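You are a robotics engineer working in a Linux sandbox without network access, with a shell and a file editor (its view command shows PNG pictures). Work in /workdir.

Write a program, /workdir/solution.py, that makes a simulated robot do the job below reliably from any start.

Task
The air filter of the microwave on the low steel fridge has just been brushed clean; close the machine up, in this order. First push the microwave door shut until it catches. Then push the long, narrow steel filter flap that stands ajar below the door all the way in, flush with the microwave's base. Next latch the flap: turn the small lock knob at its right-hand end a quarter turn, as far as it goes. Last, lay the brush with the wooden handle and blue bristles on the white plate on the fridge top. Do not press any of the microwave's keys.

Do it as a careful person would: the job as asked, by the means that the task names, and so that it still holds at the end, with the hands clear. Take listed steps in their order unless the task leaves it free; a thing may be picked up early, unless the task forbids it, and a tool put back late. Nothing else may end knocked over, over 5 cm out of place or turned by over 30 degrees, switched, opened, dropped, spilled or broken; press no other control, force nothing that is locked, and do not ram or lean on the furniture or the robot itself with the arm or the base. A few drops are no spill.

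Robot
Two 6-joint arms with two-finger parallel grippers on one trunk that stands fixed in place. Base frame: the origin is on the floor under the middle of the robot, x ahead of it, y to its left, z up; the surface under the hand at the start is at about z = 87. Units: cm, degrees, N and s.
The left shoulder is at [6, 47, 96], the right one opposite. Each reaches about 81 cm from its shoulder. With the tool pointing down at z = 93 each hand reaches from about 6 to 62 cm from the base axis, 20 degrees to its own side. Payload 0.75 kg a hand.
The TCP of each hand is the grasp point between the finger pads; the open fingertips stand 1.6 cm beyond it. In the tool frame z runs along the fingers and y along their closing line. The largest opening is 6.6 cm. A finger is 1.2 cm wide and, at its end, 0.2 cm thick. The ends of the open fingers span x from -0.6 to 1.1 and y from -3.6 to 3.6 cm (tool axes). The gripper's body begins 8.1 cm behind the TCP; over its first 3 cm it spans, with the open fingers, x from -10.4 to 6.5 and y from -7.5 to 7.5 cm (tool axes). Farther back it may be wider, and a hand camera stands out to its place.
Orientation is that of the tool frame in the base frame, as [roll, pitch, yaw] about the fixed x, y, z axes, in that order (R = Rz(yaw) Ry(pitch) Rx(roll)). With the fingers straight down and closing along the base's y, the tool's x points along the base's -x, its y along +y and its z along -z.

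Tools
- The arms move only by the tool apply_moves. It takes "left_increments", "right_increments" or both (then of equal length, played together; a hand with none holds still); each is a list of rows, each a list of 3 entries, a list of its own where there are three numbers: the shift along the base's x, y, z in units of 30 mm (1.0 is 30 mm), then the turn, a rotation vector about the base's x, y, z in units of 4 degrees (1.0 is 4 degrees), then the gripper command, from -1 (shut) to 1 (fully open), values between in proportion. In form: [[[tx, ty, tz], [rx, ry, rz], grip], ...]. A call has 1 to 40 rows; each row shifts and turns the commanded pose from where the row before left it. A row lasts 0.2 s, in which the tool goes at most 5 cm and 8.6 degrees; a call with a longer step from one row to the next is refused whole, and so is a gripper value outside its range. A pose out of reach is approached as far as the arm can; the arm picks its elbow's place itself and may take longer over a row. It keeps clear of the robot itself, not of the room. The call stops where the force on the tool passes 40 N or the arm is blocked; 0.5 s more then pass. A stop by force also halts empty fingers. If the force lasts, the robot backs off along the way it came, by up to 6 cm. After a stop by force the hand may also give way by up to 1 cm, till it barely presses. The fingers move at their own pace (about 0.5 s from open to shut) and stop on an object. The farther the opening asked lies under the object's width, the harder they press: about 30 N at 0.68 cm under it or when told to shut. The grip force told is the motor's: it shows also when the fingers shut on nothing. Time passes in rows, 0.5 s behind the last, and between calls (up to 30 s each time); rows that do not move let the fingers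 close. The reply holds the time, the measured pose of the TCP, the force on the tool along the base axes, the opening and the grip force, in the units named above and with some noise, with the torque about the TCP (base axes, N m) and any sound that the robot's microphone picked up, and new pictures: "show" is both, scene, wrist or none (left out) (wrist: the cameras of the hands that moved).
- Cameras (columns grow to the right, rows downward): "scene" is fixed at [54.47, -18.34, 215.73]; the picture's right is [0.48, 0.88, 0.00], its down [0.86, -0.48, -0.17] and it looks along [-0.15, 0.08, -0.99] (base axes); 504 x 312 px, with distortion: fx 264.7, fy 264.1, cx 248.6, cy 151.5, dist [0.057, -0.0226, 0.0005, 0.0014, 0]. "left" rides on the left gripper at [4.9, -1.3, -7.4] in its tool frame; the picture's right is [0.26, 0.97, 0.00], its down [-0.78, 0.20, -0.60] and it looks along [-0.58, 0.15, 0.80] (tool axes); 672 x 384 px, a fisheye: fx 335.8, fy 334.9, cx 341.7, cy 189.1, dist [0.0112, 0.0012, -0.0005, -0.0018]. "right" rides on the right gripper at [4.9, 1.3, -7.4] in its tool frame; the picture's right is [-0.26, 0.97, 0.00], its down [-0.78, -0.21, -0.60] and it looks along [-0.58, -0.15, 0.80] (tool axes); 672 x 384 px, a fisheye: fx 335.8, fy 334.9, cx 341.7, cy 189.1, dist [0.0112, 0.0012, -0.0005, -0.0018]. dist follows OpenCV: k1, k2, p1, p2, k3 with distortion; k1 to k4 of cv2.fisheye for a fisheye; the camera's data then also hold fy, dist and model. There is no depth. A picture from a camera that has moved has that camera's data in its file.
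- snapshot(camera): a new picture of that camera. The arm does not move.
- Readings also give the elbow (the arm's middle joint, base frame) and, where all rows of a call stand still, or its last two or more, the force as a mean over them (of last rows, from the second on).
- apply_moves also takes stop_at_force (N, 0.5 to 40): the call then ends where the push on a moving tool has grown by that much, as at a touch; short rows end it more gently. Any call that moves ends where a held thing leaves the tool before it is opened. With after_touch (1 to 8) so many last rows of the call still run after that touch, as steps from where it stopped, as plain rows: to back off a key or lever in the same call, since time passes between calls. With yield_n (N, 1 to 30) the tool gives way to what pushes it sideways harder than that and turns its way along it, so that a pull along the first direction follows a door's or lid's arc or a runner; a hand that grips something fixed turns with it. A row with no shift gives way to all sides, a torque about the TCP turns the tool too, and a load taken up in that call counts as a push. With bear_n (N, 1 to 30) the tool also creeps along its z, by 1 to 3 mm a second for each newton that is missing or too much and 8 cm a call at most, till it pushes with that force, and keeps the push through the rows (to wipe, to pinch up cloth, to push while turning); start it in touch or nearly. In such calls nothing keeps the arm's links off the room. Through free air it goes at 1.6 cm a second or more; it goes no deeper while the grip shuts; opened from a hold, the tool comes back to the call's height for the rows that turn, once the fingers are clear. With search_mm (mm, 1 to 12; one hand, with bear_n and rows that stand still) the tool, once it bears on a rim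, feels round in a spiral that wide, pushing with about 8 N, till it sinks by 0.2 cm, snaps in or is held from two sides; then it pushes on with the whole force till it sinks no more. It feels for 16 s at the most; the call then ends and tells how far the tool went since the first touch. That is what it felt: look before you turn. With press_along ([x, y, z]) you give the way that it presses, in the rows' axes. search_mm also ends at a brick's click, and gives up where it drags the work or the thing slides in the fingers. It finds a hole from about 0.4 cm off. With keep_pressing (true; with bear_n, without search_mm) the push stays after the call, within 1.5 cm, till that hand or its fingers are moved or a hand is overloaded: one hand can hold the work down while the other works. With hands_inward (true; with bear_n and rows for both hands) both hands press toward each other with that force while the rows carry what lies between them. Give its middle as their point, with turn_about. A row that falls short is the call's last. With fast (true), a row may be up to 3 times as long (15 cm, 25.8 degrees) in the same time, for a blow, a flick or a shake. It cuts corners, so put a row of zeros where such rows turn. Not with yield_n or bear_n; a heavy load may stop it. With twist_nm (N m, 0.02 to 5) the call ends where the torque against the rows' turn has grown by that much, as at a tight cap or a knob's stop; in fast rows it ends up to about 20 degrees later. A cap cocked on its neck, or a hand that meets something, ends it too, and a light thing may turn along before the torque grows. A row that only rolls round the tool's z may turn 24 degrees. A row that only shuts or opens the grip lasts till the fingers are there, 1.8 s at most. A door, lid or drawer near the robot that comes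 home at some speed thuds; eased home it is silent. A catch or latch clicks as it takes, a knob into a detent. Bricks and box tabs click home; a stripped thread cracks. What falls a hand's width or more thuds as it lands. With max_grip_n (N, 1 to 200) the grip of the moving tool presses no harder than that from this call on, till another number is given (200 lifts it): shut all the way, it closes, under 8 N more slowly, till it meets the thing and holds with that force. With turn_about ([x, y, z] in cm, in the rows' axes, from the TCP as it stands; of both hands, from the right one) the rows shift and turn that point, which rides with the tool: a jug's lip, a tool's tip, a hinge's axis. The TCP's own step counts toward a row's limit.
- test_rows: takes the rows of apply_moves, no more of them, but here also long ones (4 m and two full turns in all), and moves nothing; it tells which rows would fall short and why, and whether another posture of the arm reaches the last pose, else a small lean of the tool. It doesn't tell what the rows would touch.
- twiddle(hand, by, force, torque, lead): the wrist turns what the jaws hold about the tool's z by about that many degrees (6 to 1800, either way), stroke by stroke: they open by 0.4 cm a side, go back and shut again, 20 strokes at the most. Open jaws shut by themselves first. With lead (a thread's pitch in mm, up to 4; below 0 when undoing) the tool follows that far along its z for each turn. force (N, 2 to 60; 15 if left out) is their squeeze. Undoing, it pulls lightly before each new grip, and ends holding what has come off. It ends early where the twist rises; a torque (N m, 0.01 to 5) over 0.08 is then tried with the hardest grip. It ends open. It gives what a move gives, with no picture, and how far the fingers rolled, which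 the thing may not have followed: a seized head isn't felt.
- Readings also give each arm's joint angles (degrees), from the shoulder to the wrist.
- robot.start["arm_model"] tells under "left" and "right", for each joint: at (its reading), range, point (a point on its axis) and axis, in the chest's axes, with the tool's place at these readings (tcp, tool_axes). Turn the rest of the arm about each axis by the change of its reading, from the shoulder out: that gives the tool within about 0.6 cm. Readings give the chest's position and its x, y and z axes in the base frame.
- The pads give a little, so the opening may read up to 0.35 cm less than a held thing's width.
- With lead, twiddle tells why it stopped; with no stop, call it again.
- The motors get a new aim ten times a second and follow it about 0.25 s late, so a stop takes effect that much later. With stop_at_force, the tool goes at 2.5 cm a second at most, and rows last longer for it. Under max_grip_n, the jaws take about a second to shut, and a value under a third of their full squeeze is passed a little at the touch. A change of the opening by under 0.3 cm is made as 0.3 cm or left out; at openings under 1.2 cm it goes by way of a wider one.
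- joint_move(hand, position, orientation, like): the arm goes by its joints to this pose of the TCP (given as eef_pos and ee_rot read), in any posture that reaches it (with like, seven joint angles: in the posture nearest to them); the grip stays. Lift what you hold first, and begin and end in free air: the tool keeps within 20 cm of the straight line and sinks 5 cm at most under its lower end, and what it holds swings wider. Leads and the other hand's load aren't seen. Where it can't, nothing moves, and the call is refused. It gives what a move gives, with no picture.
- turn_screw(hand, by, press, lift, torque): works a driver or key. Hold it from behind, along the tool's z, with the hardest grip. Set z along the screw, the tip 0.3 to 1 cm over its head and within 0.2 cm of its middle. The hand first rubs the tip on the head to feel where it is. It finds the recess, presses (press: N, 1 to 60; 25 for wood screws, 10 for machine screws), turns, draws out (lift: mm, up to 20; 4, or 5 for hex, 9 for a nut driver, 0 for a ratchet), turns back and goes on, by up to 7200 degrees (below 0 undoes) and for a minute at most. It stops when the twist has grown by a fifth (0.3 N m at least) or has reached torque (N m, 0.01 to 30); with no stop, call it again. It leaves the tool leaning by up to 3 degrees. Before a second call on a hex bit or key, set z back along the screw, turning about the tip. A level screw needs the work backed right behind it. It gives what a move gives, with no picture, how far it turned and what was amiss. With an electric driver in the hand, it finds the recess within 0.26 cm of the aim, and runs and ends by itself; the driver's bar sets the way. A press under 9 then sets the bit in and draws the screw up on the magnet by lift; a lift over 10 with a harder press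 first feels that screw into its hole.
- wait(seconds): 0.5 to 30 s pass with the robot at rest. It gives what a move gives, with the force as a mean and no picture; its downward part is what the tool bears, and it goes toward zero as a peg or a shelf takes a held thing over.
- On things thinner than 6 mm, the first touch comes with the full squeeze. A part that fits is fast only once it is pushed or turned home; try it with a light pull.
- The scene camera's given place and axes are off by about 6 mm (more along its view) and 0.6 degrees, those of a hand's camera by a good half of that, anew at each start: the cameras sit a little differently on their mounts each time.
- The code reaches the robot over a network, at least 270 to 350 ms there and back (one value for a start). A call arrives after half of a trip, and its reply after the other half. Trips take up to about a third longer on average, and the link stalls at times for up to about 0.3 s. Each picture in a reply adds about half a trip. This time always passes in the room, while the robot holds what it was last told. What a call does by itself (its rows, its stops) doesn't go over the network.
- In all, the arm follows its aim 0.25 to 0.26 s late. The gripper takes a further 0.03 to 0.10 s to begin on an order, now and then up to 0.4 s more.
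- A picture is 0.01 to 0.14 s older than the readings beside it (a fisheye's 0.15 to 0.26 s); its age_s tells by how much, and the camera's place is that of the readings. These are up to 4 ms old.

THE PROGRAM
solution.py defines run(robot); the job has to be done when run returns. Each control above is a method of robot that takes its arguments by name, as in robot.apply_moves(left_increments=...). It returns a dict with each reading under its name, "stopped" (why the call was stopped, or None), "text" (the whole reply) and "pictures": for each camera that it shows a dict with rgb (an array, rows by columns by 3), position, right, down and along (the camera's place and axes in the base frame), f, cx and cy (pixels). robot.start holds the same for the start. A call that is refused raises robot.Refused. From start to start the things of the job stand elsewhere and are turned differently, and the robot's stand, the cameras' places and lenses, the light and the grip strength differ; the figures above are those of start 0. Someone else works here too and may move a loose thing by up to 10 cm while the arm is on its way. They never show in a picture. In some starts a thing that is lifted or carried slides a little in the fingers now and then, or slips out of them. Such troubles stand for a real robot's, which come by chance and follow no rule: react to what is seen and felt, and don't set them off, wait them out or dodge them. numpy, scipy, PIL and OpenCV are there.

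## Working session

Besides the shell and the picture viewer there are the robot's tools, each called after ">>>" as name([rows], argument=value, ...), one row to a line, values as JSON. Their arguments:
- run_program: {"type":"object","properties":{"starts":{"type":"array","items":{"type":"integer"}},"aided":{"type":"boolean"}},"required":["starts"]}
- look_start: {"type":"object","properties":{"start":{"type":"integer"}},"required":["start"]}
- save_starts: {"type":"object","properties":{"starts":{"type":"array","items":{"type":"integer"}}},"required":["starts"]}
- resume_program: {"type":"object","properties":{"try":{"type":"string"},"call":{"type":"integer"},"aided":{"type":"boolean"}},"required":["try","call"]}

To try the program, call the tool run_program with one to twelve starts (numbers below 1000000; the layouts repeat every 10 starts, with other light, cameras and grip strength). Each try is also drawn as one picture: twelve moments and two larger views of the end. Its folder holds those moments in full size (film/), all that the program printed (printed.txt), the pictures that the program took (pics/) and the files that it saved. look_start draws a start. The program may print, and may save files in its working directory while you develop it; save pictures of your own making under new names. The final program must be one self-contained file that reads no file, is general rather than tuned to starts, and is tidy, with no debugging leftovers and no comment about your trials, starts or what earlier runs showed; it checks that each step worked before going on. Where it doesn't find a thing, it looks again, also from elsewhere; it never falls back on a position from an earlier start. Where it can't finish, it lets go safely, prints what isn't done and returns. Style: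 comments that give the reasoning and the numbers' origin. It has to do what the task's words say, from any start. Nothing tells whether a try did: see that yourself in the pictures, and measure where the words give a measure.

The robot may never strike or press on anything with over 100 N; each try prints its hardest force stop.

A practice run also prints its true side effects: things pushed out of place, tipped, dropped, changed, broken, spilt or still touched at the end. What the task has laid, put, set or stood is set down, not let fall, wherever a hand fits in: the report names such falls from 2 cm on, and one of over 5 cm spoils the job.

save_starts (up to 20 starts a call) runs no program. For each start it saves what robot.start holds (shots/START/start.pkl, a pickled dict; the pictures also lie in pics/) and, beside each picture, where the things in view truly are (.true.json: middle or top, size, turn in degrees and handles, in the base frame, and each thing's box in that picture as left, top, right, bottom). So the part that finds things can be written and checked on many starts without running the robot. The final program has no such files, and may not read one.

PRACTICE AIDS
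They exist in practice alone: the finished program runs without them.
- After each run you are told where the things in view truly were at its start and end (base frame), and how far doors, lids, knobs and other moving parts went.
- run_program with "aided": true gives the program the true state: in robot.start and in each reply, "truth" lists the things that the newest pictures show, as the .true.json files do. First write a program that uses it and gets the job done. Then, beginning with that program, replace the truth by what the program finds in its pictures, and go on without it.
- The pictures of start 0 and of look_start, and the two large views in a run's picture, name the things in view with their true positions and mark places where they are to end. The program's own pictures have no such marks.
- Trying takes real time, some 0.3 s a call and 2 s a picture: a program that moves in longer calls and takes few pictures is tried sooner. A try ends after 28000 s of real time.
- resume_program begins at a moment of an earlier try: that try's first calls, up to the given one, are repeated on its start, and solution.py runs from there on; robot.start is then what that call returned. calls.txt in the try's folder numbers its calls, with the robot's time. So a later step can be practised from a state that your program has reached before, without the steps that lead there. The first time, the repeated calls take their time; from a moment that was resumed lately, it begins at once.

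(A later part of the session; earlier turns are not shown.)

```bash
cd /workdir; cat > summ.py <<'E'
import json,pickle,numpy as np,sys
for s in range(20):
    st=pickle.load(open(f'shots/{s}/start.pkl','rb'))
    T={}
    for c in ['scene','right','left']:
        for t in json.load(open(f'shots/{s}/pics/000_{c}.true.json'))['things']:
            T.setdefault(t['name'],t)
    print('==',s,'L',st['left_eef_pos'],st['left_ee_rot'],'R',st['right_eef_pos'],st['right_ee_rot'],'chest',st['chest position'],'cam',st['pictures']['scene']['position'],st['pictures']['scene']['along'],st['pictures']['scene']['right'],st['pictures']['scene']['f'],st['pictures']['right']['f'])
    for n,t in T.items():
        if 'key' in n and 'one' not in n: continue
        print('   ',n,{k:v for k,v in t.items() if k not in('name','box','moves','shut_open','tilt')})
E
python3 summ.py
python3 -c "
from PIL import Image
for c,(w,h) in dict(scene=(504,312),right=(672,384),left=(672,384)).items():
  for k in range(2):
    M=Image.new('RGB',(w*3,h*4))
    for i in range(10):
        M.paste(Image.open(f'shots/{i+10*k}/pics/000_{c}.png'),((i%3)*w,(i//3)*h))
    M.save(f'pics/m_{c}{k}.png')
"
```

```text
== 0 L [30.01, 47.0, 115.84] [-179.9, -0.4, 179.9] R [29.03, -20.31, 116.23] [-179.6, -0.4, -180.0] chest [-0.01, 0.01, 96.0] cam [ 54.47 -18.34 215.73] [-0.1467  0.0809 -0.9859] [0.4828 0.8757 0.    ] 264.7 335.8
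    microwave door {'centre': [37.5, 20.7, 107.2], 'handles': [[25.8, 5.3, 105.5]], 'axis': [0.0, 0.0, -1.0], 'pivot': [45.1, 41.1, 87.0], 'now': 20.0}
    air filter flap {'centre': [39.8, 15.0, 88.6], 'handles': [[32.4, -9.0, 88.6]], 'axis': [0.0, 0.0, -1.0], 'pivot': [46.6, 40.3, 87.0], 'now': 15.0}
    filter lock knob {'centre': [32.8, -9.1, 88.7], 'handles': [[32.5, -9.0, 88.6]], 'axis': [-0.97, 0.26, 0.0], 'pivot': [33.1, -9.2, 88.6], 'now': 90.0}
    pastry brush {'centre': [44.7, -24.8, 87.6], 'size': [20.6, 3.6, 1.1], 'yaw': 60.0, 'foot_top_z': [87.0, 88.1], 'handles': [[42.7, -28.1, 87.5]]}
    side plate {'centre': [67.2, -33.7, 88.0], 'size': [20.0, 19.7, 2.0], 'yaw': 167.0, 'foot_top_z': [87.0, 89.0]}
    number one key {'centre': [44.0, -7.5, 113.1], 'handles': [[43.7, -7.5, 113.1]], 'axis': [1.0, 0.0, 0.0], 'now': -0.0}
== 1 L [30.02, 46.99, 115.92] [179.9, -0.4, -179.9] R [30.23, -18.49, 116.21] [-179.5, -0.3, -180.0] chest [-0.01, 0.01, 95.99] cam [ 66.97  -7.72 209.87] [-0.1913  0.1182 -0.9744] [0.5258 0.8506 0.    ] 269.3 335.8
    microwave door {'centre': [42.5, 20.7, 107.2], 'handles': [[30.8, 5.3, 105.5]], 'axis': [0.0, 0.0, -1.0], 'pivot': [50.0, 41.1, 87.0], 'now': 20.0}
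    air filter flap {'centre': [44.8, 15.0, 88.6], 'handles': [[37.4, -9.0, 88.6]], 'axis': [0.0, 0.0, -1.0], 'pivot': [51.5, 40.4, 87.0], 'now': 15.0}
    filter lock knob {'centre': [37.8, -9.1, 88.7], 'handles': [[37.5, -9.0, 88.6]], 'axis': [-0.97, 0.26, 0.0], 'pivot': [38.1, -9.1, 88.6], 'now': 90.0}
    pastry brush {'centre': [41.9, -25.0, 87.6], 'size': [20.6, 3.6, 1.1], 'yaw': -55.0, 'foot_top_z': [87.0, 88.1], 'handles': [[39.7, -21.9, 87.5]]}
    side plate {'centre': [65.2, -28.3, 88.0], 'size': [20.0, 19.7, 2.0], 'yaw': 81.0, 'foot_top_z': [87.0, 89.0]}
== 2 L [30.05, 47.03, 115.82] [-180.0, -0.4, -180.0] R [29.69, -19.34, 116.19] [-179.5, -0.4, -180.0] chest [-0.01, 0.01, 95.99] cam [ 66.45  -6.28 216.33] [-0.1816  0.1092 -0.9773] [0.5153 0.857  0.    ] 292.7 335.8
    microwave door {'centre': [42.5, 20.7, 107.2], 'handles': [[30.8, 5.3, 105.5]], 'axis': [0.0, 0.0, -1.0], 'pivot': [50.0, 41.1, 87.0], 'now': 20.0}
    air filter flap {'centre': [44.8, 15.0, 88.6], 'handles': [[37.4, -9.0, 88.6]], 'axis': [0.0, 0.0, -1.0], 'pivot': [51.5, 40.4, 87.0], 'now': 15.0}
    filter lock knob {'centre': [37.8, -9.1, 88.7], 'handles': [[37.5, -9.0, 88.6]], 'axis': [-0.97, 0.26, 0.0], 'pivot': [38.1, -9.1, 88.6], 'now': 90.0}
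    pastry brush {'centre': [47.7, -20.8, 87.6], 'size': [20.6, 3.6, 1.1], 'yaw': -162.0, 'foot_top_z': [87.0, 88.1], 'handles': [[51.4, -19.6, 87.5]]}
    side plate {'centre': [73.4, -30.4, 88.0], 'size': [20.0, 19.7, 2.0], 'yaw': -26.0, 'foot_top_z': [87.0, 89.0]}
== 3 L [29.99, 47.0, 115.87] [-180.0, -0.4, -179.9] R [27.6, -22.23, 116.25] [-179.6, -0.4, -179.9] chest [0.02, -0.01, 96.01] cam [ 54.53 -26.48 207.94] [-0.1924  0.1373 -0.9717] [0.581  0.8139 0.    ] 268.6 335.8
    microwave door {'centre': [37.5, 20.7, 107.2], 'handles': [[25.8, 5.3, 105.5]], 'axis': [0.0, 0.0, -1.0], 'pivot': [45.0, 41.1, 87.0], 'now': 20.0}
    air filter flap {'centre': [39.8, 15.0, 88.6], 'handles': [[32.4, -9.0, 88.6]], 'axis': [0.0, 0.0, -1.0], 'pivot': [46.5, 40.4, 87.0], 'now': 15.0}
    filter lock knob {'centre': [32.8, -9.1, 88.7], 'handles': [[32.5, -9.0, 88.6]], 'axis': [-0.97, 0.26, 0.0], 'pivot': [33.1, -9.1, 88.6], 'now': 90.0}
    pastry brush {'centre': [40.4, -25.9, 87.6], 'size': [20.6, 3.6, 1.1], 'yaw': -150.0, 'foot_top_z': [87.0, 88.1], 'handles': [[43.8, -24.0, 87.5]]}
    side plate {'centre': [65.5, -26.0, 88.0], 'size': [20.0, 19.7, 2.0], 'yaw': 3.0, 'foot_top_z': [87.0, 89.0]}
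== 4 L [27.88, 8.14, 116.08] [179.4, -0.5, 179.9] R [27.51, -22.35, 116.27] [-179.5, -0.2, 180.0] chest [0.0, 0.01, 96.01] cam [ 61.92 -18.83 202.5 ] [-0.2186  0.1021 -0.9705] [0.4232 0.9061 0.    ] 263.7 335.8
    microwave door {'centre': [42.5, 20.7, 107.2], 'handles': [[30.8, 5.3, 105.5]], 'axis': [0.0, 0.0, -1.0], 'pivot': [50.1, 41.1, 87.0], 'now': 20.0}
    air filter flap {'centre': [44.8, 15.0, 88.6], 'handles': [[37.4, -9.0, 88.6]], 'axis': [0.0, 0.0, -1.0], 'pivot': [51.6, 40.3, 87.0], 'now': 15.0}
    filter lock knob {'centre': [37.8, -9.1, 88.7], 'handles': [[37.5, -9.0, 88.6]], 'axis': [-0.97, 0.26, 0.0], 'pivot': [38.1, -9.2, 88.6], 'now': 90.0}
    pastry brush {'centre': [43.8, -25.9, 87.6], 'size': [20.6, 3.6, 1.1], 'yaw': 93.0, 'foot_top_z': [87.0, 88.1], 'handles': [[44.0, -29.8, 87.5]]}
    side plate {'centre': [66.8, -26.9, 88.0], 'size': [20.0, 19.7, 2.0], 'yaw': 84.0, 'foot_top_z': [87.0, 89.0]}
    chicken drumette {'centre': [60.2, 23.4, 96.4], 'size': [7.6, 3.4, 3.3], 'yaw': 33.0, 'foot_top_z': [94.8, 98.1]}
    chicken wing flat {'centre': [65.3, 12.1, 96.4], 'size': [7.7, 3.3, 3.2], 'yaw': -166.0, 'foot_top_z': [94.8, 98.0]}
    wing dish {'centre': [64.3, 18.4, 95.7], 'size': [22.4, 22.4, 2.7], 'yaw': -90.0, 'foot_top_z': [94.3, 97.0]}
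== 5 L [30.0, 47.03, 116.02] [179.8, -0.4, -179.9] R [30.52, -18.1, 116.22] [-179.5, -0.3, 180.0] chest [0.01, 0.0, 96.0] cam [ 59.39   5.09 216.58] [-0.1175 -0.132  -0.9843] [-0.747   0.6649  0.    ] 426.1 335.8
    microwave door {'centre': [47.5, 20.7, 107.2], 'handles': [[35.8, 5.3, 105.5]], 'axis': [0.0, 0.0, -1.0], 'pivot': [55.0, 41.1, 87.0], 'now': 20.0}
    air filter flap {'centre': [49.8, 15.0, 88.6], 'handles': [[42.4, -9.0, 88.6]], 'axis': [0.0, 0.0, -1.0], 'pivot': [56.5, 40.4, 87.0], 'now': 15.0}
    filter lock knob {'centre': [42.8, -9.1, 88.7], 'handles': [[42.5, -9.0, 88.6]], 'axis': [-0.97, 0.26, 0.0], 'pivot': [43.1, -9.1, 88.6], 'now': 90.0}
    pastry brush {'centre': [53.6, -33.1, 87.6], 'size': [20.6, 3.6, 1.1], 'yaw': 117.0, 'foot_top_z': [87.0, 88.1], 'handles': [[55.3, -36.5, 87.5]]}
    side plate {'centre': [76.4, -34.0, 88.0], 'size': [20.0, 19.7, 2.0], 'yaw': 179.0, 'foot_top_z': [87.0, 89.0]}
    number one key {'centre': [54.0, -7.4, 113.1], 'handles': [[53.7, -7.4, 113.1]], 'axis': [1.0, 0.0, 0.0], 'now': -0.0}
== 6 L [30.06, 47.03, 115.99] [-179.9, -0.5, -180.0] R [31.02, -28.11, 116.26] [-179.7, -0.3, -179.9] chest [-0.01, 0.0, 95.97] cam [ 64.51  -6.08 214.45] [-0.1649  0.0733 -0.9836] [0.4064 0.9137 0.    ] 287.9 335.8
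    microwave door {'centre': [42.5, 15.7, 107.2], 'handles': [[30.8, 0.3, 105.5]], 'axis': [0.0, 0.0, -1.0], 'pivot': [50.1, 36.1, 87.0], 'now': 20.0}
    air filter flap {'centre': [44.8, 10.0, 88.6], 'handles': [[37.4, -14.0, 88.6]], 'axis': [0.0, 0.0, -1.0], 'pivot': [51.6, 35.3, 87.0], 'now': 15.0}
    filter lock knob {'centre': [37.8, -14.1, 88.7], 'handles': [[37.5, -14.0, 88.6]], 'axis': [-0.97, 0.26, 0.0], 'pivot': [38.1, -14.2, 88.6], 'now': 90.0}
    pastry brush {'centre': [40.2, -34.1, 87.6], 'size': [20.6, 3.6, 1.1], 'yaw': 44.0, 'foot_top_z': [87.0, 88.1], 'handles': [[37.4, -36.8, 87.5]]}
    side plate {'centre': [65.5, -38.8, 88.0], 'size': [20.0, 19.7, 2.0], 'yaw': 96.0, 'foot_top_z': [87.0, 89.0]}
== 7 L [29.99, 46.97, 115.88] [179.9, -0.3, -180.0] R [29.32, -19.92, 116.25] [-179.6, -0.3, 180.0] chest [0.01, 0.01, 95.99] cam [ 58.88 -31.02 207.5 ] [-0.2058  0.1765 -0.9626] [0.6509 0.7591 0.    ] 264.6 335.8
    microwave door {'centre': [37.5, 20.7, 107.2], 'handles': [[25.8, 5.3, 105.5]], 'axis': [0.0, 0.0, -1.0], 'pivot': [45.0, 41.1, 87.0], 'now': 20.0}
    air filter flap {'centre': [39.8, 15.0, 88.6], 'handles': [[32.4, -9.0, 88.6]], 'axis': [0.0, 0.0, -1.0], 'pivot': [46.5, 40.4, 87.0], 'now': 15.0}
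    filter lock knob {'centre': [32.8, -9.1, 88.7], 'handles': [[32.5, -9.0, 88.6]], 'axis': [-0.97, 0.26, 0.0], 'pivot': [33.1, -9.1, 88.6], 'now': 90.0}
    pastry brush {'centre': [44.3, -30.7, 87.6], 'size': [20.6, 3.6, 1.1], 'yaw': 74.0, 'foot_top_z': [87.0, 88.1], 'handles': [[43.2, -34.4, 87.5]]}
    side plate {'centre': [63.4, -27.6, 88.0], 'size': [20.0, 19.7, 2.0], 'yaw': 71.0, 'foot_top_z': [87.0, 89.0]}
    chicken wing flat {'centre': [55.9, 16.8, 96.3], 'size': [7.5, 3.6, 3.2], 'yaw': -66.0, 'foot_top_z': [94.8, 97.9]}
== 8 L [30.02, 47.05, 115.82] [180.0, -0.4, 179.9] R [28.61, -20.93, 116.19] [-179.6, -0.4, 180.0] chest [-0.0, 0.01, 96.01] cam [ 57.31 -26.67 210.54] [-0.1542  0.136  -0.9786] [0.6615 0.7499 0.    ] 271.5 335.8
    microwave door {'centre': [42.5, 20.7, 107.2], 'handles': [[30.8, 5.3, 105.5]], 'axis': [0.0, 0.0, -1.0], 'pivot': [50.0, 41.1, 87.0], 'now': 20.0}
    air filter flap {'centre': [44.8, 15.0, 88.6], 'handles': [[37.4, -9.0, 88.6]], 'axis': [0.0, 0.0, -1.0], 'pivot': [51.5, 40.4, 87.0], 'now': 15.0}
    filter lock knob {'centre': [37.8, -9.1, 88.7], 'handles': [[37.5, -9.0, 88.6]], 'axis': [-0.97, 0.26, 0.0], 'pivot': [38.1, -9.1, 88.6], 'now': 90.0}
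    pastry brush {'centre': [39.3, -25.9, 87.6], 'size': [20.6, 3.6, 1.1], 'yaw': -74.0, 'foot_top_z': [87.0, 88.1], 'handles': [[38.2, -22.2, 87.5]]}
    side plate {'centre': [64.2, -30.8, 88.0], 'size': [20.0, 19.7, 2.0], 'yaw': -112.0, 'foot_top_z': [87.0, 89.0]}
== 9 L [30.01, 46.94, 116.04] [180.0, -0.4, -179.9] R [28.68, -20.84, 116.23] [-179.7, -0.3, -179.9] chest [-0.01, 0.0, 96.01] cam [ 61.77 -17.57 212.34] [-0.2367  0.0599 -0.9697] [0.2452 0.9695 0.    ] 292.7 335.8
    microwave door {'centre': [37.5, 20.7, 107.2], 'handles': [[25.8, 5.3, 105.5]], 'axis': [0.0, 0.0, -1.0], 'pivot': [45.0, 41.1, 87.0], 'now': 20.0}
    air filter flap {'centre': [39.8, 15.0, 88.6], 'handles': [[32.4, -9.0, 88.6]], 'axis': [0.0, 0.0, -1.0], 'pivot': [46.5, 40.4, 87.0], 'now': 15.0}
    filter lock knob {'centre': [32.8, -9.1, 88.7], 'handles': [[32.5, -9.0, 88.6]], 'axis': [-0.97, 0.26, 0.0], 'pivot': [33.1, -9.1, 88.6], 'now': 90.0}
    pastry brush {'centre': [33.5, -17.8, 87.6], 'size': [20.6, 3.6, 1.1], 'yaw': -66.0, 'foot_top_z': [87.0, 88.1], 'handles': [[31.9, -14.3, 87.5]]}
    side plate {'centre': [61.2, -33.9, 88.0], 'size': [20.0, 19.7, 2.0], 'yaw': -74.0, 'foot_top_z': [87.0, 89.0]}
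    chicken drumette {'centre': [55.2, 23.4, 96.4], 'size': [7.6, 3.4, 3.3], 'yaw': 33.0, 'foot_top_z': [94.8, 98.1]}
== 10 L [30.04, 46.99, 115.85] [-179.9, -0.4, 179.9] R [27.09, -22.83, 116.24] [-179.7, -0.4, -180.0] chest [0.0, 0.0, 96.0] cam [ 45.59 -11.75 217.7 ] [-0.0975 -0.0205 -0.995 ] [-0.2059  0.9786  0.    ] 403.8 335.8
    microwave door {'centre': [37.5, 20.7, 107.2], 'handles': [[25.8, 5.3, 105.5]], 'axis': [0.0, 0.0, -1.0], 'pivot': [45.0, 41.1, 87.0], 'now': 20.0}
    air filter flap {'centre': [39.8, 15.0, 88.6], 'handles': [[32.4, -9.0, 88.6]], 'axis': [0.0, 0.0, -1.0], 'pivot': [46.5, 40.4, 87.0], 'now': 15.0}
    filter lock knob {'centre': [32.8, -9.1, 88.7], 'handles': [[32.5, -9.0, 88.6]], 'axis': [-0.97, 0.26, 0.0], 'pivot': [33.1, -9.1, 88.6], 'now': 90.0}
    pastry brush {'centre': [44.7, -24.8, 87.6], 'size': [20.6, 3.6, 1.1], 'yaw': 60.0, 'foot_top_z': [87.0, 88.1], 'handles': [[42.7, -28.1, 87.5]]}
    side plate {'centre': [67.2, -33.7, 88.0], 'size': [20.0, 19.7, 2.0], 'yaw': 167.0, 'foot_top_z': [87.0, 89.0]}
    number one key {'centre': [44.0, -7.4, 113.1], 'handles': [[43.7, -7.4, 113.1]], 'axis': [1.0, 0.0, 0.0], 'now': -0.0}
== 11 L [29.99, 46.99, 115.91] [179.9, -0.4, -179.9] R [28.74, -20.76, 116.23] [-179.5, -0.3, -180.0] chest [-0.01, 0.02, 96.0] cam [ 56.1   11.36 212.64] [-0.1506 -0.1701 -0.9738] [-0.7487  0.6629  0.    ] 426.1 335.8
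    microwave door {'centre': [42.5, 20.7, 107.2], 'handles': [[30.8, 5.3, 105.5]], 'axis': [0.0, 0.0, -1.0], 'pivot': [50.1, 41.1, 87.0], 'now': 20.0}
    air filter flap {'centre': [44.8, 15.0, 88.6], 'handles': [[37.4, -9.0, 88.6]], 'axis': [0.0, 0.0, -1.0], 'pivot': [51.6, 40.3, 87.0], 'now': 15.0}
    filter lock knob {'centre': [37.8, -9.1, 88.7], 'handles': [[37.5, -9.0, 88.6]], 'axis': [-0.97, 0.26, 0.0], 'pivot': [38.1, -9.2, 88.6], 'now': 90.0}
    pastry brush {'centre': [41.9, -25.0, 87.6], 'size': [20.6, 3.6, 1.1], 'yaw': -55.0, 'foot_top_z': [87.0, 88.1], 'handles': [[39.7, -21.9, 87.5]]}
    side plate {'centre': [65.2, -28.3, 88.0], 'size': [20.0, 19.7, 2.0], 'yaw': 81.0, 'foot_top_z': [87.0, 89.0]}
== 12 L [30.04, 47.04, 115.86] [180.0, -0.3, 179.9] R [29.41, -19.83, 116.2] [-179.6, -0.4, -180.0] chest [0.0, -0.01, 96.0] cam [ 64.66 -21.32 214.51] [-0.2326  0.1413 -0.9623] [0.5192 0.8546 0.    ] 290.8 335.8
    microwave door {'centre': [42.5, 20.7, 107.2], 'handles': [[30.8, 5.3, 105.5]], 'axis': [0.0, 0.0, -1.0], 'pivot': [50.0, 41.1, 87.0], 'now': 20.0}
    air filter flap {'centre': [44.8, 15.0, 88.6], 'handles': [[37.4, -9.0, 88.6]], 'axis': [0.0, 0.0, -1.0], 'pivot': [51.5, 40.4, 87.0], 'now': 15.0}
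    filter lock knob {'centre': [37.8, -9.1, 88.7], 'handles': [[37.5, -9.0, 88.6]], 'axis': [-0.97, 0.26, 0.0], 'pivot': [38.1, -9.1, 88.6], 'now': 90.0}
    pastry brush {'centre': [47.7, -20.8, 87.6], 'size': [20.6, 3.6, 1.1], 'yaw': -162.0, 'foot_top_z': [87.0, 88.1], 'handles': [[51.4, -19.6, 87.5]]}
    side plate {'centre': [73.4, -30.4, 88.0], 'size': [20.0, 19.7, 2.0], 'yaw': -26.0, 'foot_top_z': [87.0, 89.0]}
== 13 L [30.04, 47.01, 115.82] [180.0, -0.5, -179.9] R [29.48, -19.67, 116.21] [-179.5, -0.3, -179.9] chest [0.01, -0.02, 96.0] cam [ 49.04 -19.71 210.71] [-0.1421  0.082  -0.9864] [0.5001 0.866  0.    ] 277.3 335.8
    microwave door {'centre': [37.5, 20.7, 107.2], 'handles': [[25.8, 5.3, 105.5]], 'axis': [0.0, 0.0, -1.0], 'pivot': [45.1, 41.1, 87.0], 'now': 20.0}
    air filter flap {'centre': [39.8, 15.0, 88.6], 'handles': [[32.4, -9.0, 88.6]], 'axis': [0.0, 0.0, -1.0], 'pivot': [46.6, 40.3, 87.0], 'now': 15.0}
    filter lock knob {'centre': [32.8, -9.1, 88.7], 'handles': [[32.5, -9.0, 88.6]], 'axis': [-0.97, 0.26, 0.0], 'pivot': [33.1, -9.2, 88.6], 'now': 90.0}
    pastry brush {'centre': [40.4, -25.9, 87.6], 'size': [20.6, 3.6, 1.1], 'yaw': -150.0, 'foot_top_z': [87.0, 88.1], 'handles': [[43.8, -24.0, 87.5]]}
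    side plate {'centre': [65.5, -26.0, 88.0], 'size': [20.0, 19.7, 2.0], 'yaw': 3.0, 'foot_top_z': [87.0, 89.0]}
== 14 L [30.0, 46.95, 116.08] [180.0, -0.5, 180.0] R [29.36, -19.94, 116.24] [-179.5, -0.3, 180.0] chest [0.01, 0.0, 96.0] cam [ 65.67 -22.88 206.95] [-0.2332  0.1316 -0.9635] [0.4915 0.8709 0.    ] 274.7 335.8
    microwave door {'centre': [42.5, 20.7, 107.2], 'handles': [[30.8, 5.3, 105.5]], 'axis': [0.0, 0.0, -1.0], 'pivot': [50.1, 41.1, 87.0], 'now': 20.0}
    air filter flap {'centre': [44.8, 15.0, 88.6], 'handles': [[37.4, -9.0, 88.6]], 'axis': [0.0, 0.0, -1.0], 'pivot': [51.6, 40.3, 87.0], 'now': 15.0}
    filter lock knob {'centre': [37.8, -9.1, 88.7], 'handles': [[37.5, -9.0, 88.6]], 'axis': [-0.97, 0.26, 0.0], 'pivot': [38.1, -9.2, 88.6], 'now': 90.0}
    pastry brush {'centre': [43.8, -25.9, 87.6], 'size': [20.6, 3.6, 1.1], 'yaw': 93.0, 'foot_top_z': [87.0, 88.1], 'handles': [[44.0, -29.8, 87.5]]}
    side plate {'centre': [66.8, -26.9, 88.0], 'size': [20.0, 19.7, 2.0], 'yaw': 84.0, 'foot_top_z': [87.0, 89.0]}
== 15 L [30.0, 47.01, 115.99] [179.8, -0.4, -179.9] R [30.02, -18.93, 116.24] [-179.5, -0.3, 180.0] chest [0.0, -0.01, 96.0] cam [ 59.16  -6.5  216.39] [-0.1492 -0.0694 -0.9864] [-0.4215  0.9068  0.    ] 426.1 335.8
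    microwave door {'centre': [47.5, 20.7, 107.2], 'handles': [[35.8, 5.3, 105.5]], 'axis': [0.0, 0.0, -1.0], 'pivot': [55.1, 41.1, 87.0], 'now': 20.0}
    air filter flap {'centre': [49.8, 15.0, 88.6], 'handles': [[42.4, -9.0, 88.6]], 'axis': [0.0, 0.0, -1.0], 'pivot': [56.6, 40.3, 87.0], 'now': 15.0}
    filter lock knob {'centre': [42.8, -9.1, 88.7], 'handles': [[42.5, -9.0, 88.6]], 'axis': [-0.97, 0.26, 0.0], 'pivot': [43.1, -9.2, 88.6], 'now': 90.0}
    pastry brush {'centre': [53.6, -33.1, 87.6], 'size': [20.6, 3.6, 1.1], 'yaw': 117.0, 'foot_top_z': [87.0, 88.1], 'handles': [[55.3, -36.6, 87.5]]}
    side plate {'centre': [76.4, -34.0, 88.0], 'size': [20.0, 19.7, 2.0], 'yaw': 179.0, 'foot_top_z': [87.0, 89.0]}
    number one key {'centre': [54.0, -7.5, 113.1], 'handles': [[53.7, -7.5, 113.1]], 'axis': [1.0, 0.0, 0.0], 'now': -0.0}
== 16 L [30.04, 47.03, 116.04] [-179.9, -0.5, 180.0] R [27.2, -22.75, 116.29] [-179.8, -0.2, 180.0] chest [-0.01, 0.01, 96.01] cam [ 68.13   1.83 213.55] [-0.2729 -0.0074 -0.962 ] [-0.0269  0.9996  0.    ] 359.1 335.8
    microwave door {'centre': [42.5, 15.7, 107.2], 'handles': [[30.8, 0.3, 105.5]], 'axis': [0.0, 0.0, -1.0], 'pivot': [50.0, 36.1, 87.0], 'now': 20.0}
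    air filter flap {'centre': [44.8, 10.0, 88.6], 'handles': [[37.4, -14.0, 88.6]], 'axis': [0.0, 0.0, -1.0], 'pivot': [51.5, 35.4, 87.0], 'now': 15.0}
    filter lock knob {'centre': [37.8, -14.1, 88.7], 'handles': [[37.5, -14.0, 88.6]], 'axis': [-0.97, 0.26, 0.0], 'pivot': [38.1, -14.1, 88.6], 'now': 90.0}
    pastry brush {'centre': [40.2, -34.1, 87.6], 'size': [20.6, 3.6, 1.1], 'yaw': 44.0, 'foot_top_z': [87.0, 88.1], 'handles': [[37.4, -36.8, 87.5]]}
    side plate {'centre': [65.5, -38.8, 88.0], 'size': [20.0, 19.7, 2.0], 'yaw': 96.0, 'foot_top_z': [87.0, 89.0]}
    number one key {'centre': [49.0, -12.4, 113.1], 'handles': [[48.7, -12.4, 113.1]], 'axis': [1.0, 0.0, 0.0], 'now': -0.0}
== 17 L [30.08, 46.95, 115.92] [179.9, -0.4, -179.9] R [27.08, -22.87, 116.28] [-179.6, -0.3, 180.0] chest [0.01, 0.0, 96.0] cam [ 44.27  -2.12 215.23] [-0.1073 -0.0891 -0.9902] [-0.6389  0.7693  0.    ] 426.1 335.8
    microwave door {'centre': [37.5, 20.7, 107.2], 'handles': [[25.8, 5.3, 105.5]], 'axis': [0.0, 0.0, -1.0], 'pivot': [45.1, 41.1, 87.0], 'now': 20.0}
    air filter flap {'centre': [39.8, 15.0, 88.6], 'handles': [[32.4, -9.0, 88.6]], 'axis': [0.0, 0.0, -1.0], 'pivot': [46.6, 40.3, 87.0], 'now': 15.0}
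    filter lock knob {'centre': [32.8, -9.1, 88.7], 'handles': [[32.5, -9.0, 88.6]], 'axis': [-0.97, 0.26, 0.0], 'pivot': [33.1, -9.2, 88.6], 'now': 90.0}
    pastry brush {'centre': [44.3, -30.7, 87.6], 'size': [20.6, 3.6, 1.1], 'yaw': 74.0, 'foot_top_z': [87.0, 88.1], 'handles': [[43.2, -34.4, 87.5]]}
    side plate {'centre': [63.4, -27.6, 88.0], 'size': [20.0, 19.7, 2.0], 'yaw': 71.0, 'foot_top_z': [87.0, 89.0]}
    chicken wing flat {'centre': [55.9, 16.8, 96.3], 'size': [7.5, 3.6, 3.2], 'yaw': -66.0, 'foot_top_z': [94.8, 97.9]}
== 18 L [29.99, 47.06, 115.82] [-180.0, -0.4, 179.9] R [30.17, -18.58, 116.16] [-179.5, -0.5, 180.0] chest [0.01, 0.01, 96.0] cam [ 68.07   6.39 211.85] [-0.2883 -0.0316 -0.957 ] [-0.1091  0.994   0.    ] 369.1 335.8
    microwave door {'centre': [42.5, 20.7, 107.2], 'handles': [[30.8, 5.3, 105.5]], 'axis': [0.0, 0.0, -1.0], 'pivot': [50.1, 41.1, 87.0], 'now': 20.0}
    air filter flap {'centre': [44.8, 15.0, 88.6], 'handles': [[37.4, -9.0, 88.6]], 'axis': [0.0, 0.0, -1.0], 'pivot': [51.6, 40.3, 87.0], 'now': 15.0}
    filter lock knob {'centre': [37.8, -9.1, 88.7], 'handles': [[37.5, -9.0, 88.6]], 'axis': [-0.97, 0.26, 0.0], 'pivot': [38.1, -9.2, 88.6], 'now': 90.0}
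    pastry brush {'centre': [39.3, -25.9, 87.6], 'size': [20.6, 3.6, 1.1], 'yaw': -74.0, 'foot_top_z': [87.0, 88.1], 'handles': [[38.2, -22.2, 87.5]]}
    side plate {'centre': [64.2, -30.8, 88.0], 'size': [20.0, 19.7, 2.0], 'yaw': -112.0, 'foot_top_z': [87.0, 89.0]}
    chicken drumette {'centre': [60.2, 23.4, 96.4], 'size': [7.6, 3.4, 3.3], 'yaw': 33.0, 'foot_top_z': [94.8, 98.1]}
== 19 L [30.03, 46.96, 116.06] [180.0, -0.3, -179.9] R [28.43, -21.2, 116.22] [-179.6, -0.3, -179.9] chest [-0.01, -0.0, 96.0] cam [ 61.79 -20.14 211.86] [-0.2218  0.0976 -0.9702] [0.4028 0.9153 0.    ] 277.1 335.8
    microwave door {'centre': [37.5, 20.7, 107.2], 'handles': [[25.8, 5.3, 105.5]], 'axis': [0.0, 0.0, -1.0], 'pivot': [45.0, 41.1, 87.0], 'now': 20.0}
    air filter flap {'centre': [39.8, 15.0, 88.6], 'handles': [[32.4, -9.0, 88.6]], 'axis': [0.0, 0.0, -1.0], 'pivot': [46.5, 40.4, 87.0], 'now': 15.0}
    filter lock knob {'centre': [32.8, -9.1, 88.7], 'handles': [[32.5, -9.0, 88.6]], 'axis': [-0.97, 0.26, 0.0], 'pivot': [33.1, -9.1, 88.6], 'now': 90.0}
    pastry brush {'centre': [33.5, -17.8, 87.6], 'size': [20.6, 3.6, 1.1], 'yaw': -66.0, 'foot_top_z': [87.0, 88.1], 'handles': [[31.9, -14.3, 87.5]]}
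    side plate {'centre': [61.2, -33.9, 88.0], 'size': [20.0, 19.7, 2.0], 'yaw': -74.0, 'foot_top_z': [87.0, 89.0]}
```

View /workdir/pics/m_scene0.png

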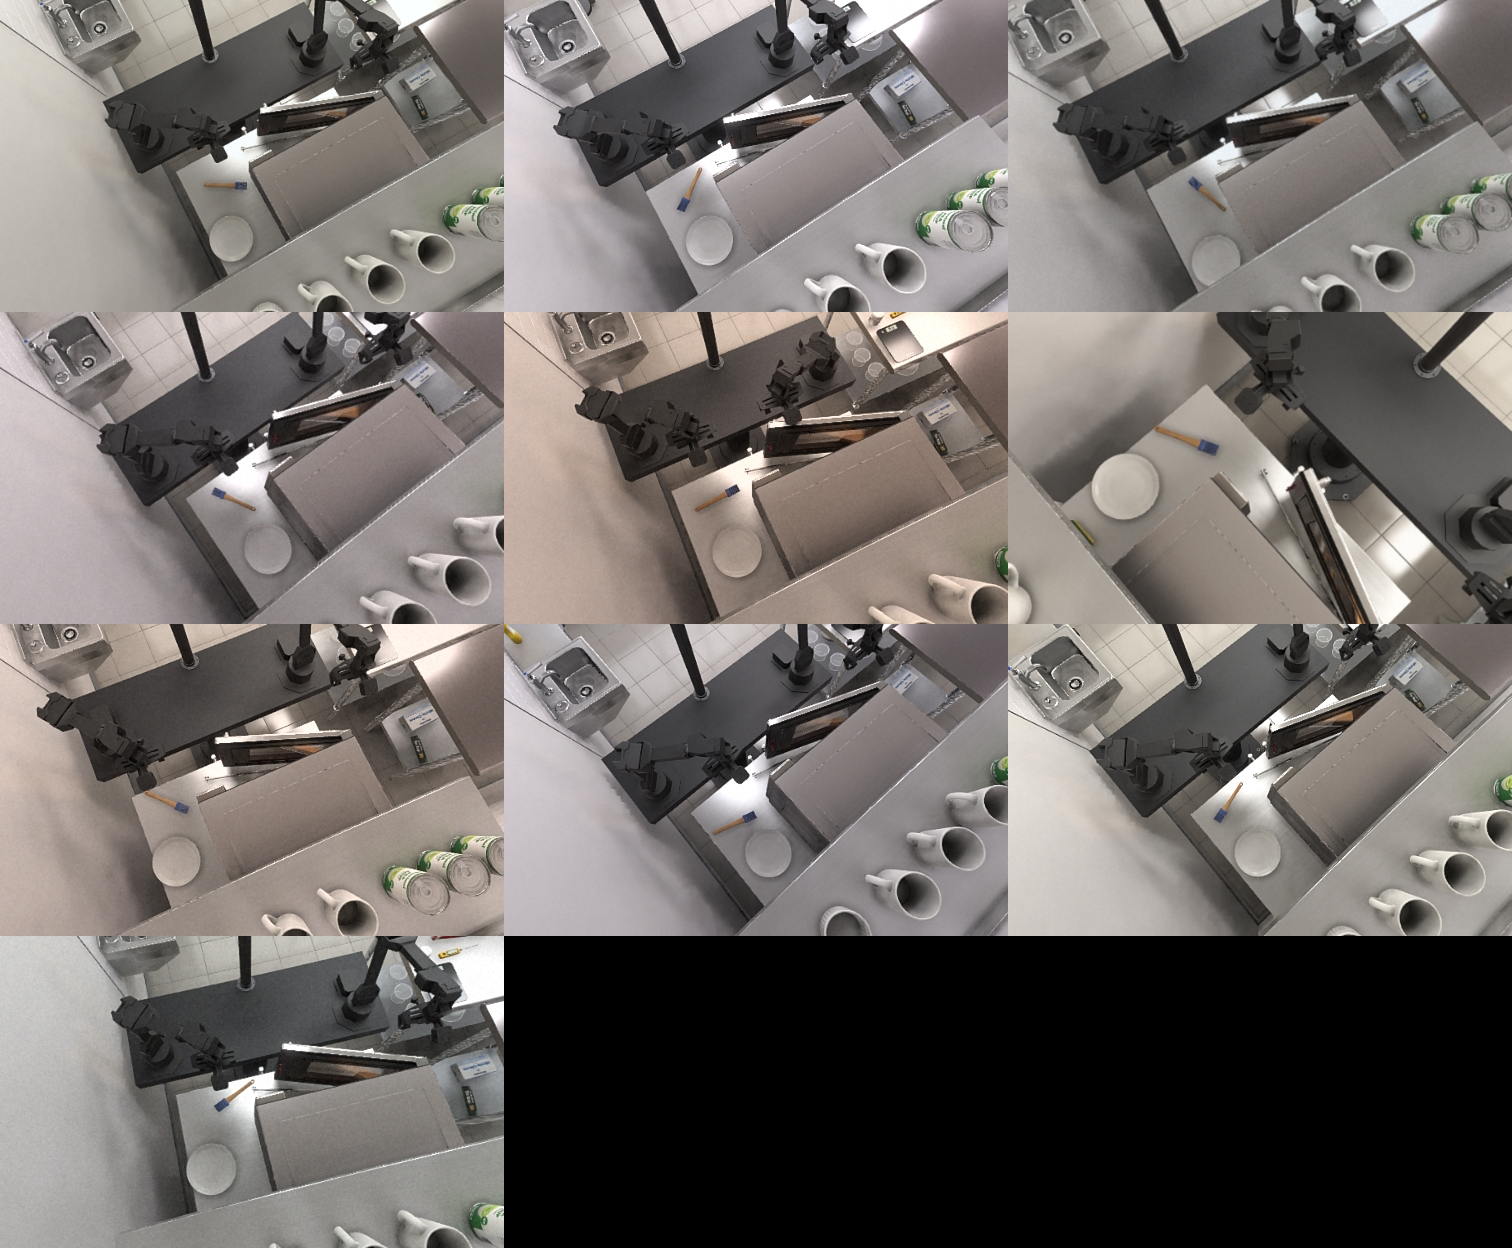

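View /workdir/pics/m_right0.png

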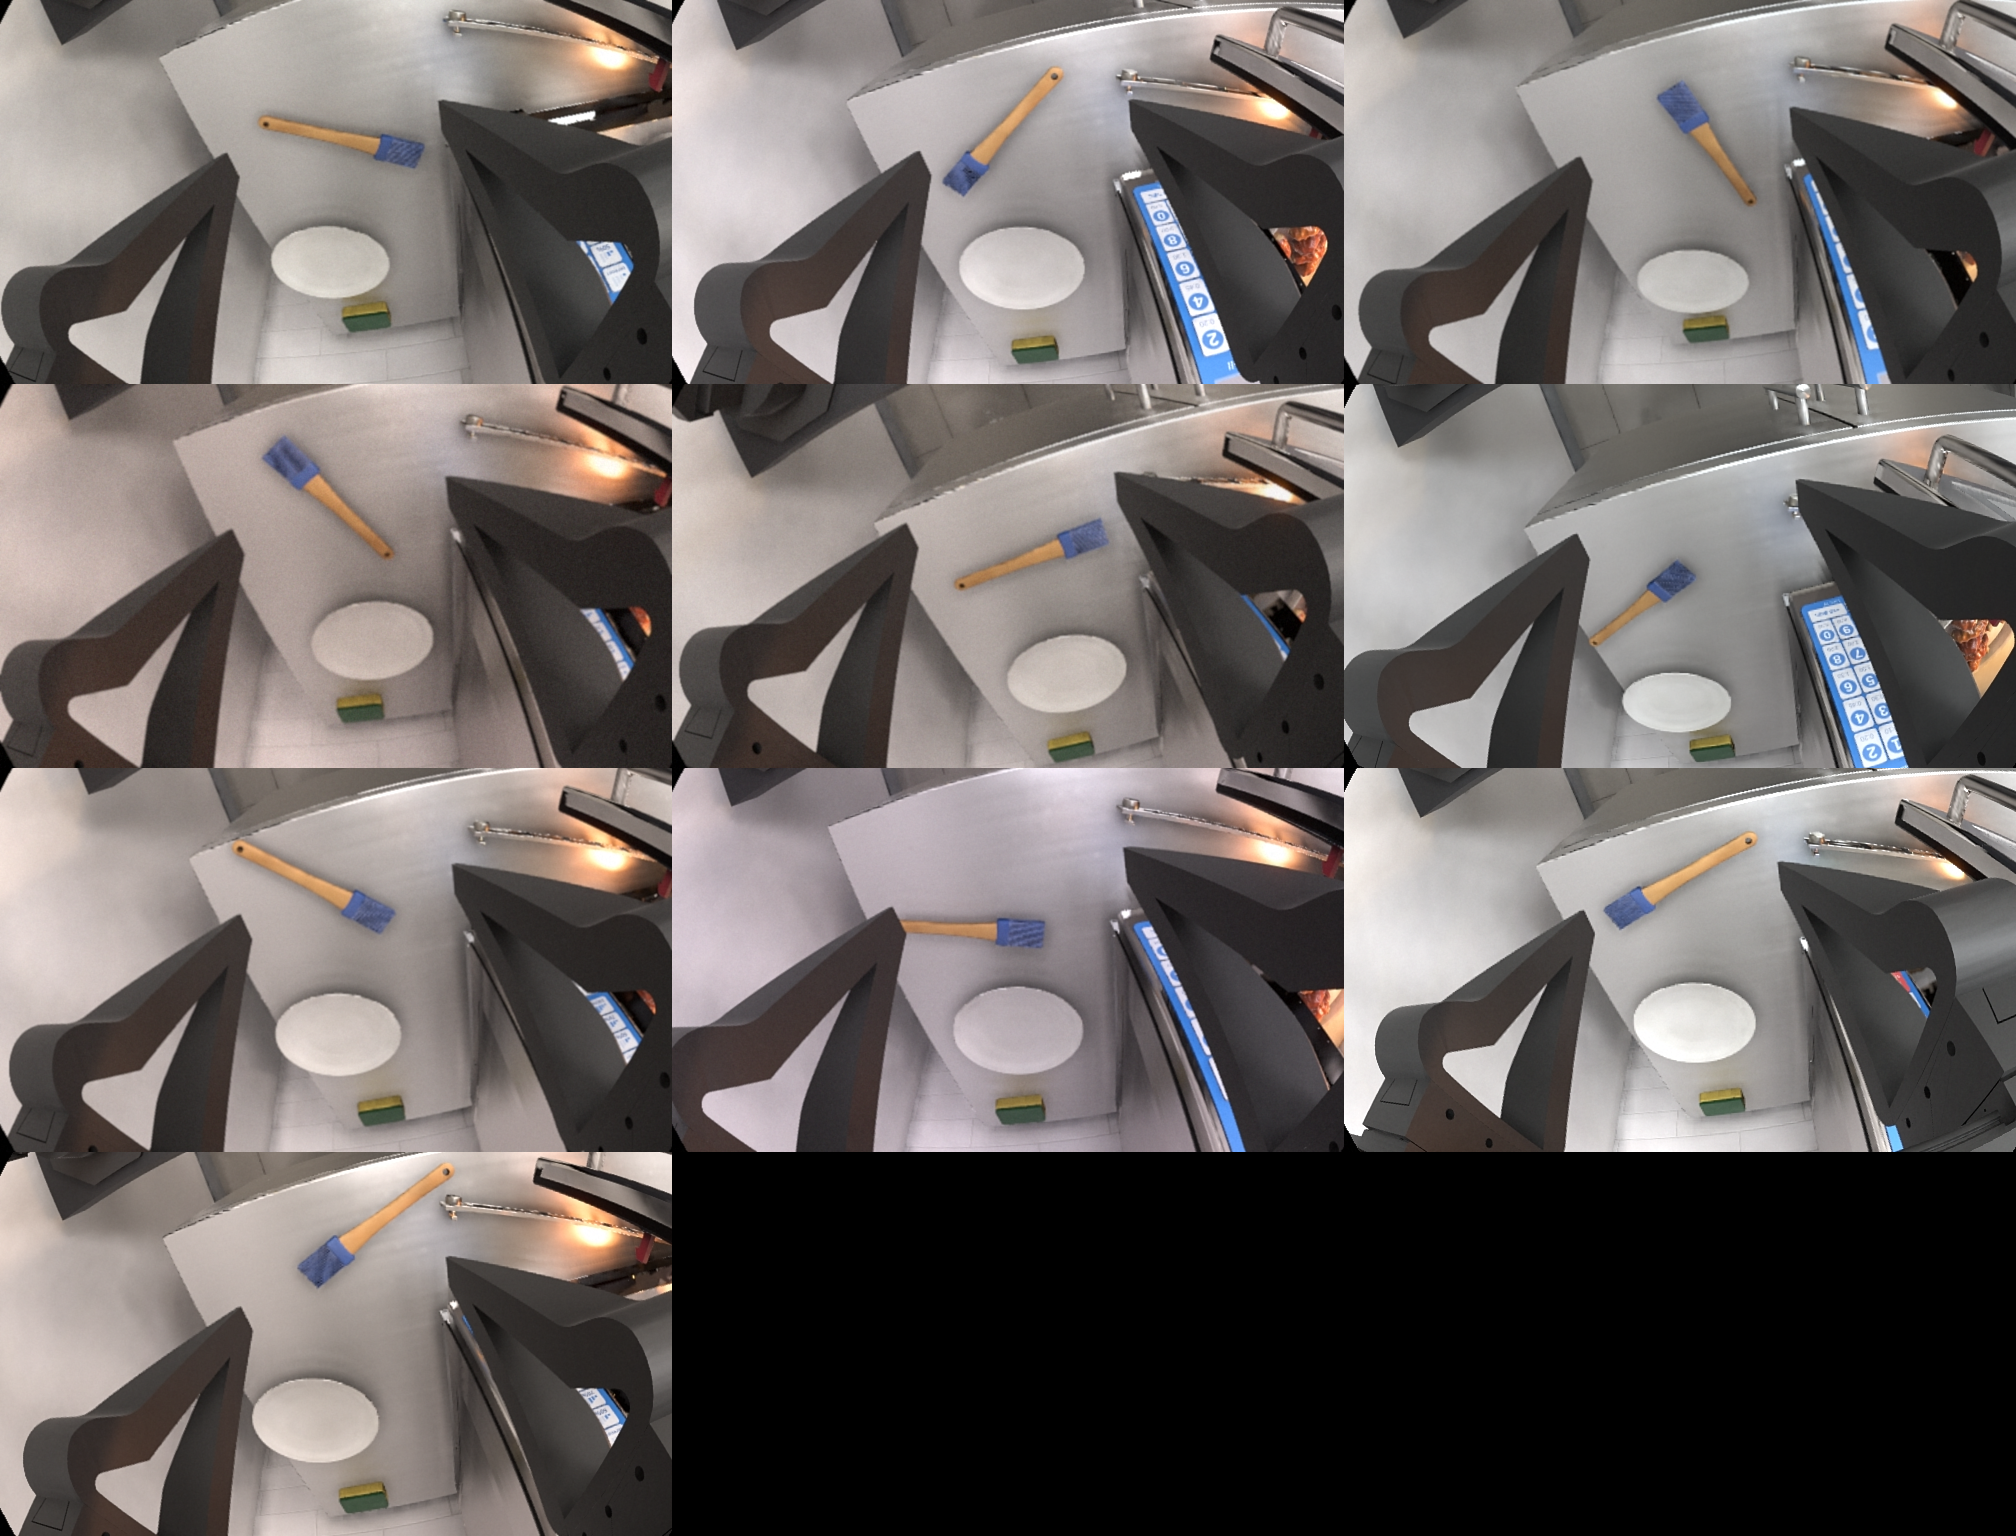

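```bash
cd /workdir; cat > geo.py <<'E'
import numpy as np, cv2, pickle, json
from scipy.spatial.transform import Rotation as Rot
def Rcam(c): return np.array([c['right'],c['down'],c['along']],float)
def project(c,P):
    P=np.atleast_2d(np.asarray(P,float)); q=(P-np.array(c['position']))@Rcam(c).T
    d=np.array(c.get('dist',[0]*5),float)
    if c.get('model')=='fisheye':
        r=np.hypot(q[:,0],q[:,1]); th=np.arctan2(r,q[:,2])
        td=th*(1+d[0]*th**2+d[1]*th**4+d[2]*th**6+d[3]*th**8)
        x=q[:,0]/np.maximum(r,1e-9)*td; y=q[:,1]/np.maximum(r,1e-9)*td
    else:
        a=q[:,0]/q[:,2]; b=q[:,1]/q[:,2]; r2=a*a+b*b
        k=1+d[0]*r2+d[1]*r2**2+d[4]*r2**3
        x=a*k+2*d[2]*a*b+d[3]*(r2+2*a*a); y=b*k+d[2]*(r2+2*b*b)+2*d[3]*a*b
    return np.c_[x*c['f']+c['cx'],y*c.get('fy',c['f'])+c['cy']]
def rays(c,uv):
    uv=np.atleast_2d(np.asarray(uv,float)); K=np.array([[c['f'],0,c['cx']],[0,c.get('fy',c['f']),c['cy']],[0,0,1]])
    d=np.array(c['dist'],float)
    if c.get('model')=='fisheye':
        x=(uv[:,0]-c['cx'])/c['f']; y=(uv[:,1]-c['cy'])/c['fy']; td=np.hypot(x,y); th=td.copy()
        for _ in range(8): th=td/(1+d[0]*th**2+d[1]*th**4+d[2]*th**6+d[3]*th**8)
        s=np.sin(th)/np.maximum(td,1e-9); v=np.c_[x*s,y*s,np.cos(th)]
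    else:
        n=cv2.undistortPoints(uv.reshape(-1,1,2),K,d).reshape(-1,2); v=np.c_[n,np.ones(len(n))]; v/=np.linalg.norm(v,axis=1)[:,None]
    return v@Rcam(c)
def onz(c,uv,z):
    r=rays(c,uv); p=np.array(c['position']); return p+r*((z-p[2])/r[:,2])[:,None]
def load(s):
    st=pickle.load(open(f'/workdir/shots/{s}/start.pkl','rb')); T={}
    for c in ['scene','right','left']:
        for t in json.load(open(f'/workdir/shots/{s}/pics/000_{c}.true.json'))['things']: T.setdefault(t['name'],t)
    return st,T
def RPY(r): return Rot.from_euler('xyz',r,degrees=True).as_matrix()
E
python3 -c "
from geo import *
from PIL import Image
for s in range(20):
    st,T=load(s); c=st['pictures']['right']; R=RPY(st['right_ee_rot'])
    print(s,np.round(R.T@(c['position']-np.array(st['right_eef_pos'])),2),np.round(R.T@c['along'],3),np.round(R.T@c['right'],3),c['f'],c['cx'],c['cy'],c['dist'])
Image.open('shots/5/pics/000_scene.png').resize((1512,936),Image.LANCZOS).save('pics/a.png')
Image.open('shots/1/pics/000_right.png').resize((1680,960),Image.LANCZOS).save('pics/b.png')
"
```

```text
0 [ 4.91  1.27 -7.44] [-0.577 -0.152  0.803] [-0.255  0.967  0.   ] 335.8 341.7 189.1 [ 0.0112  0.0012 -0.0005 -0.0018]
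1 [ 4.85  1.35 -7.43] [-0.577 -0.151  0.803] [-0.255  0.967 -0.001] 335.8 341.7 189.1 [ 0.0112  0.0012 -0.0005 -0.0018]
2 [ 4.9   1.27 -7.43] [-0.577 -0.153  0.802] [-0.256  0.967 -0.   ] 335.8 341.7 189.1 [ 0.0112  0.0012 -0.0005 -0.0018]
3 [ 4.86  1.33 -7.42] [-0.577 -0.153  0.802] [-0.255  0.967  0.   ] 335.8 341.7 189.1 [ 0.0112  0.0012 -0.0005 -0.0018]
4 [ 4.88  1.24 -7.45] [-0.576 -0.153  0.803] [-0.257  0.966  0.   ] 335.8 341.7 189.1 [ 0.0112  0.0012 -0.0005 -0.0018]
5 [ 4.91  1.28 -7.42] [-0.575 -0.15   0.804] [-0.253  0.967 -0.   ] 335.8 341.7 189.1 [ 0.0112  0.0012 -0.0005 -0.0018]
6 [ 4.8   1.26 -7.45] [-0.576 -0.154  0.803] [-0.257  0.966  0.001] 335.8 341.7 189.1 [ 0.0112  0.0012 -0.0005 -0.0018]
7 [ 4.86  1.28 -7.43] [-0.576 -0.155  0.803] [-0.255  0.967  0.003] 335.8 341.7 189.1 [ 0.0112  0.0012 -0.0005 -0.0018]
8 [ 4.9   1.25 -7.45] [-0.576 -0.153  0.803] [-0.257  0.967 -0.   ] 335.8 341.7 189.1 [ 0.0112  0.0012 -0.0005 -0.0018]
9 [ 4.77  1.27 -7.45] [-0.576 -0.154  0.803] [-0.257  0.966  0.001] 335.8 341.7 189.1 [ 0.0112  0.0012 -0.0005 -0.0018]
10 [ 4.84  1.28 -7.46] [-0.577 -0.152  0.802] [-0.255  0.967 -0.   ] 335.8 341.7 189.1 [ 0.0112  0.0012 -0.0005 -0.0018]
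11 [ 4.81  1.24 -7.44] [-0.578 -0.153  0.802] [-0.255  0.967  0.001] 335.8 341.7 189.1 [ 0.0112  0.0012 -0.0005 -0.0018]
12 [ 4.88  1.32 -7.43] [-0.577 -0.154  0.802] [-0.255  0.967  0.002] 335.8 341.7 189.1 [ 0.0112  0.0012 -0.0005 -0.0018]
13 [ 4.93  1.27 -7.45] [-0.577 -0.151  0.803] [-0.255  0.967 -0.002] 335.8 341.7 189.1 [ 0.0112  0.0012 -0.0005 -0.0018]
14 [ 4.94  1.31 -7.44] [-0.578 -0.153  0.802] [-0.256  0.967 -0.001] 335.8 341.7 189.1 [ 0.0112  0.0012 -0.0005 -0.0018]
15 [ 4.89  1.37 -7.43] [-0.577 -0.153  0.803] [-0.256  0.967 -0.   ] 335.8 341.7 189.1 [ 0.0112  0.0012 -0.0005 -0.0018]
16 [ 4.86  1.34 -7.45] [-0.578 -0.152  0.802] [-0.255  0.967 -0.001] 335.8 341.7 189.1 [ 0.0112  0.0012 -0.0005 -0.0018]
17 [ 4.88  1.25 -7.44] [-0.577 -0.153  0.802] [-0.255  0.967  0.002] 335.8 341.7 189.1 [ 0.0112  0.0012 -0.0005 -0.0018]
18 [ 5.05  1.34 -7.38] [-0.576 -0.154  0.803] [-0.256  0.967  0.001] 335.8 341.7 189.1 [ 0.0112  0.0012 -0.0005 -0.0018]
19 [ 4.83  1.25 -7.46] [-0.576 -0.154  0.803] [-0.257  0.966  0.001] 335.8 341.7 189.1 [ 0.0112  0.0012 -0.0005 -0.0018]
```

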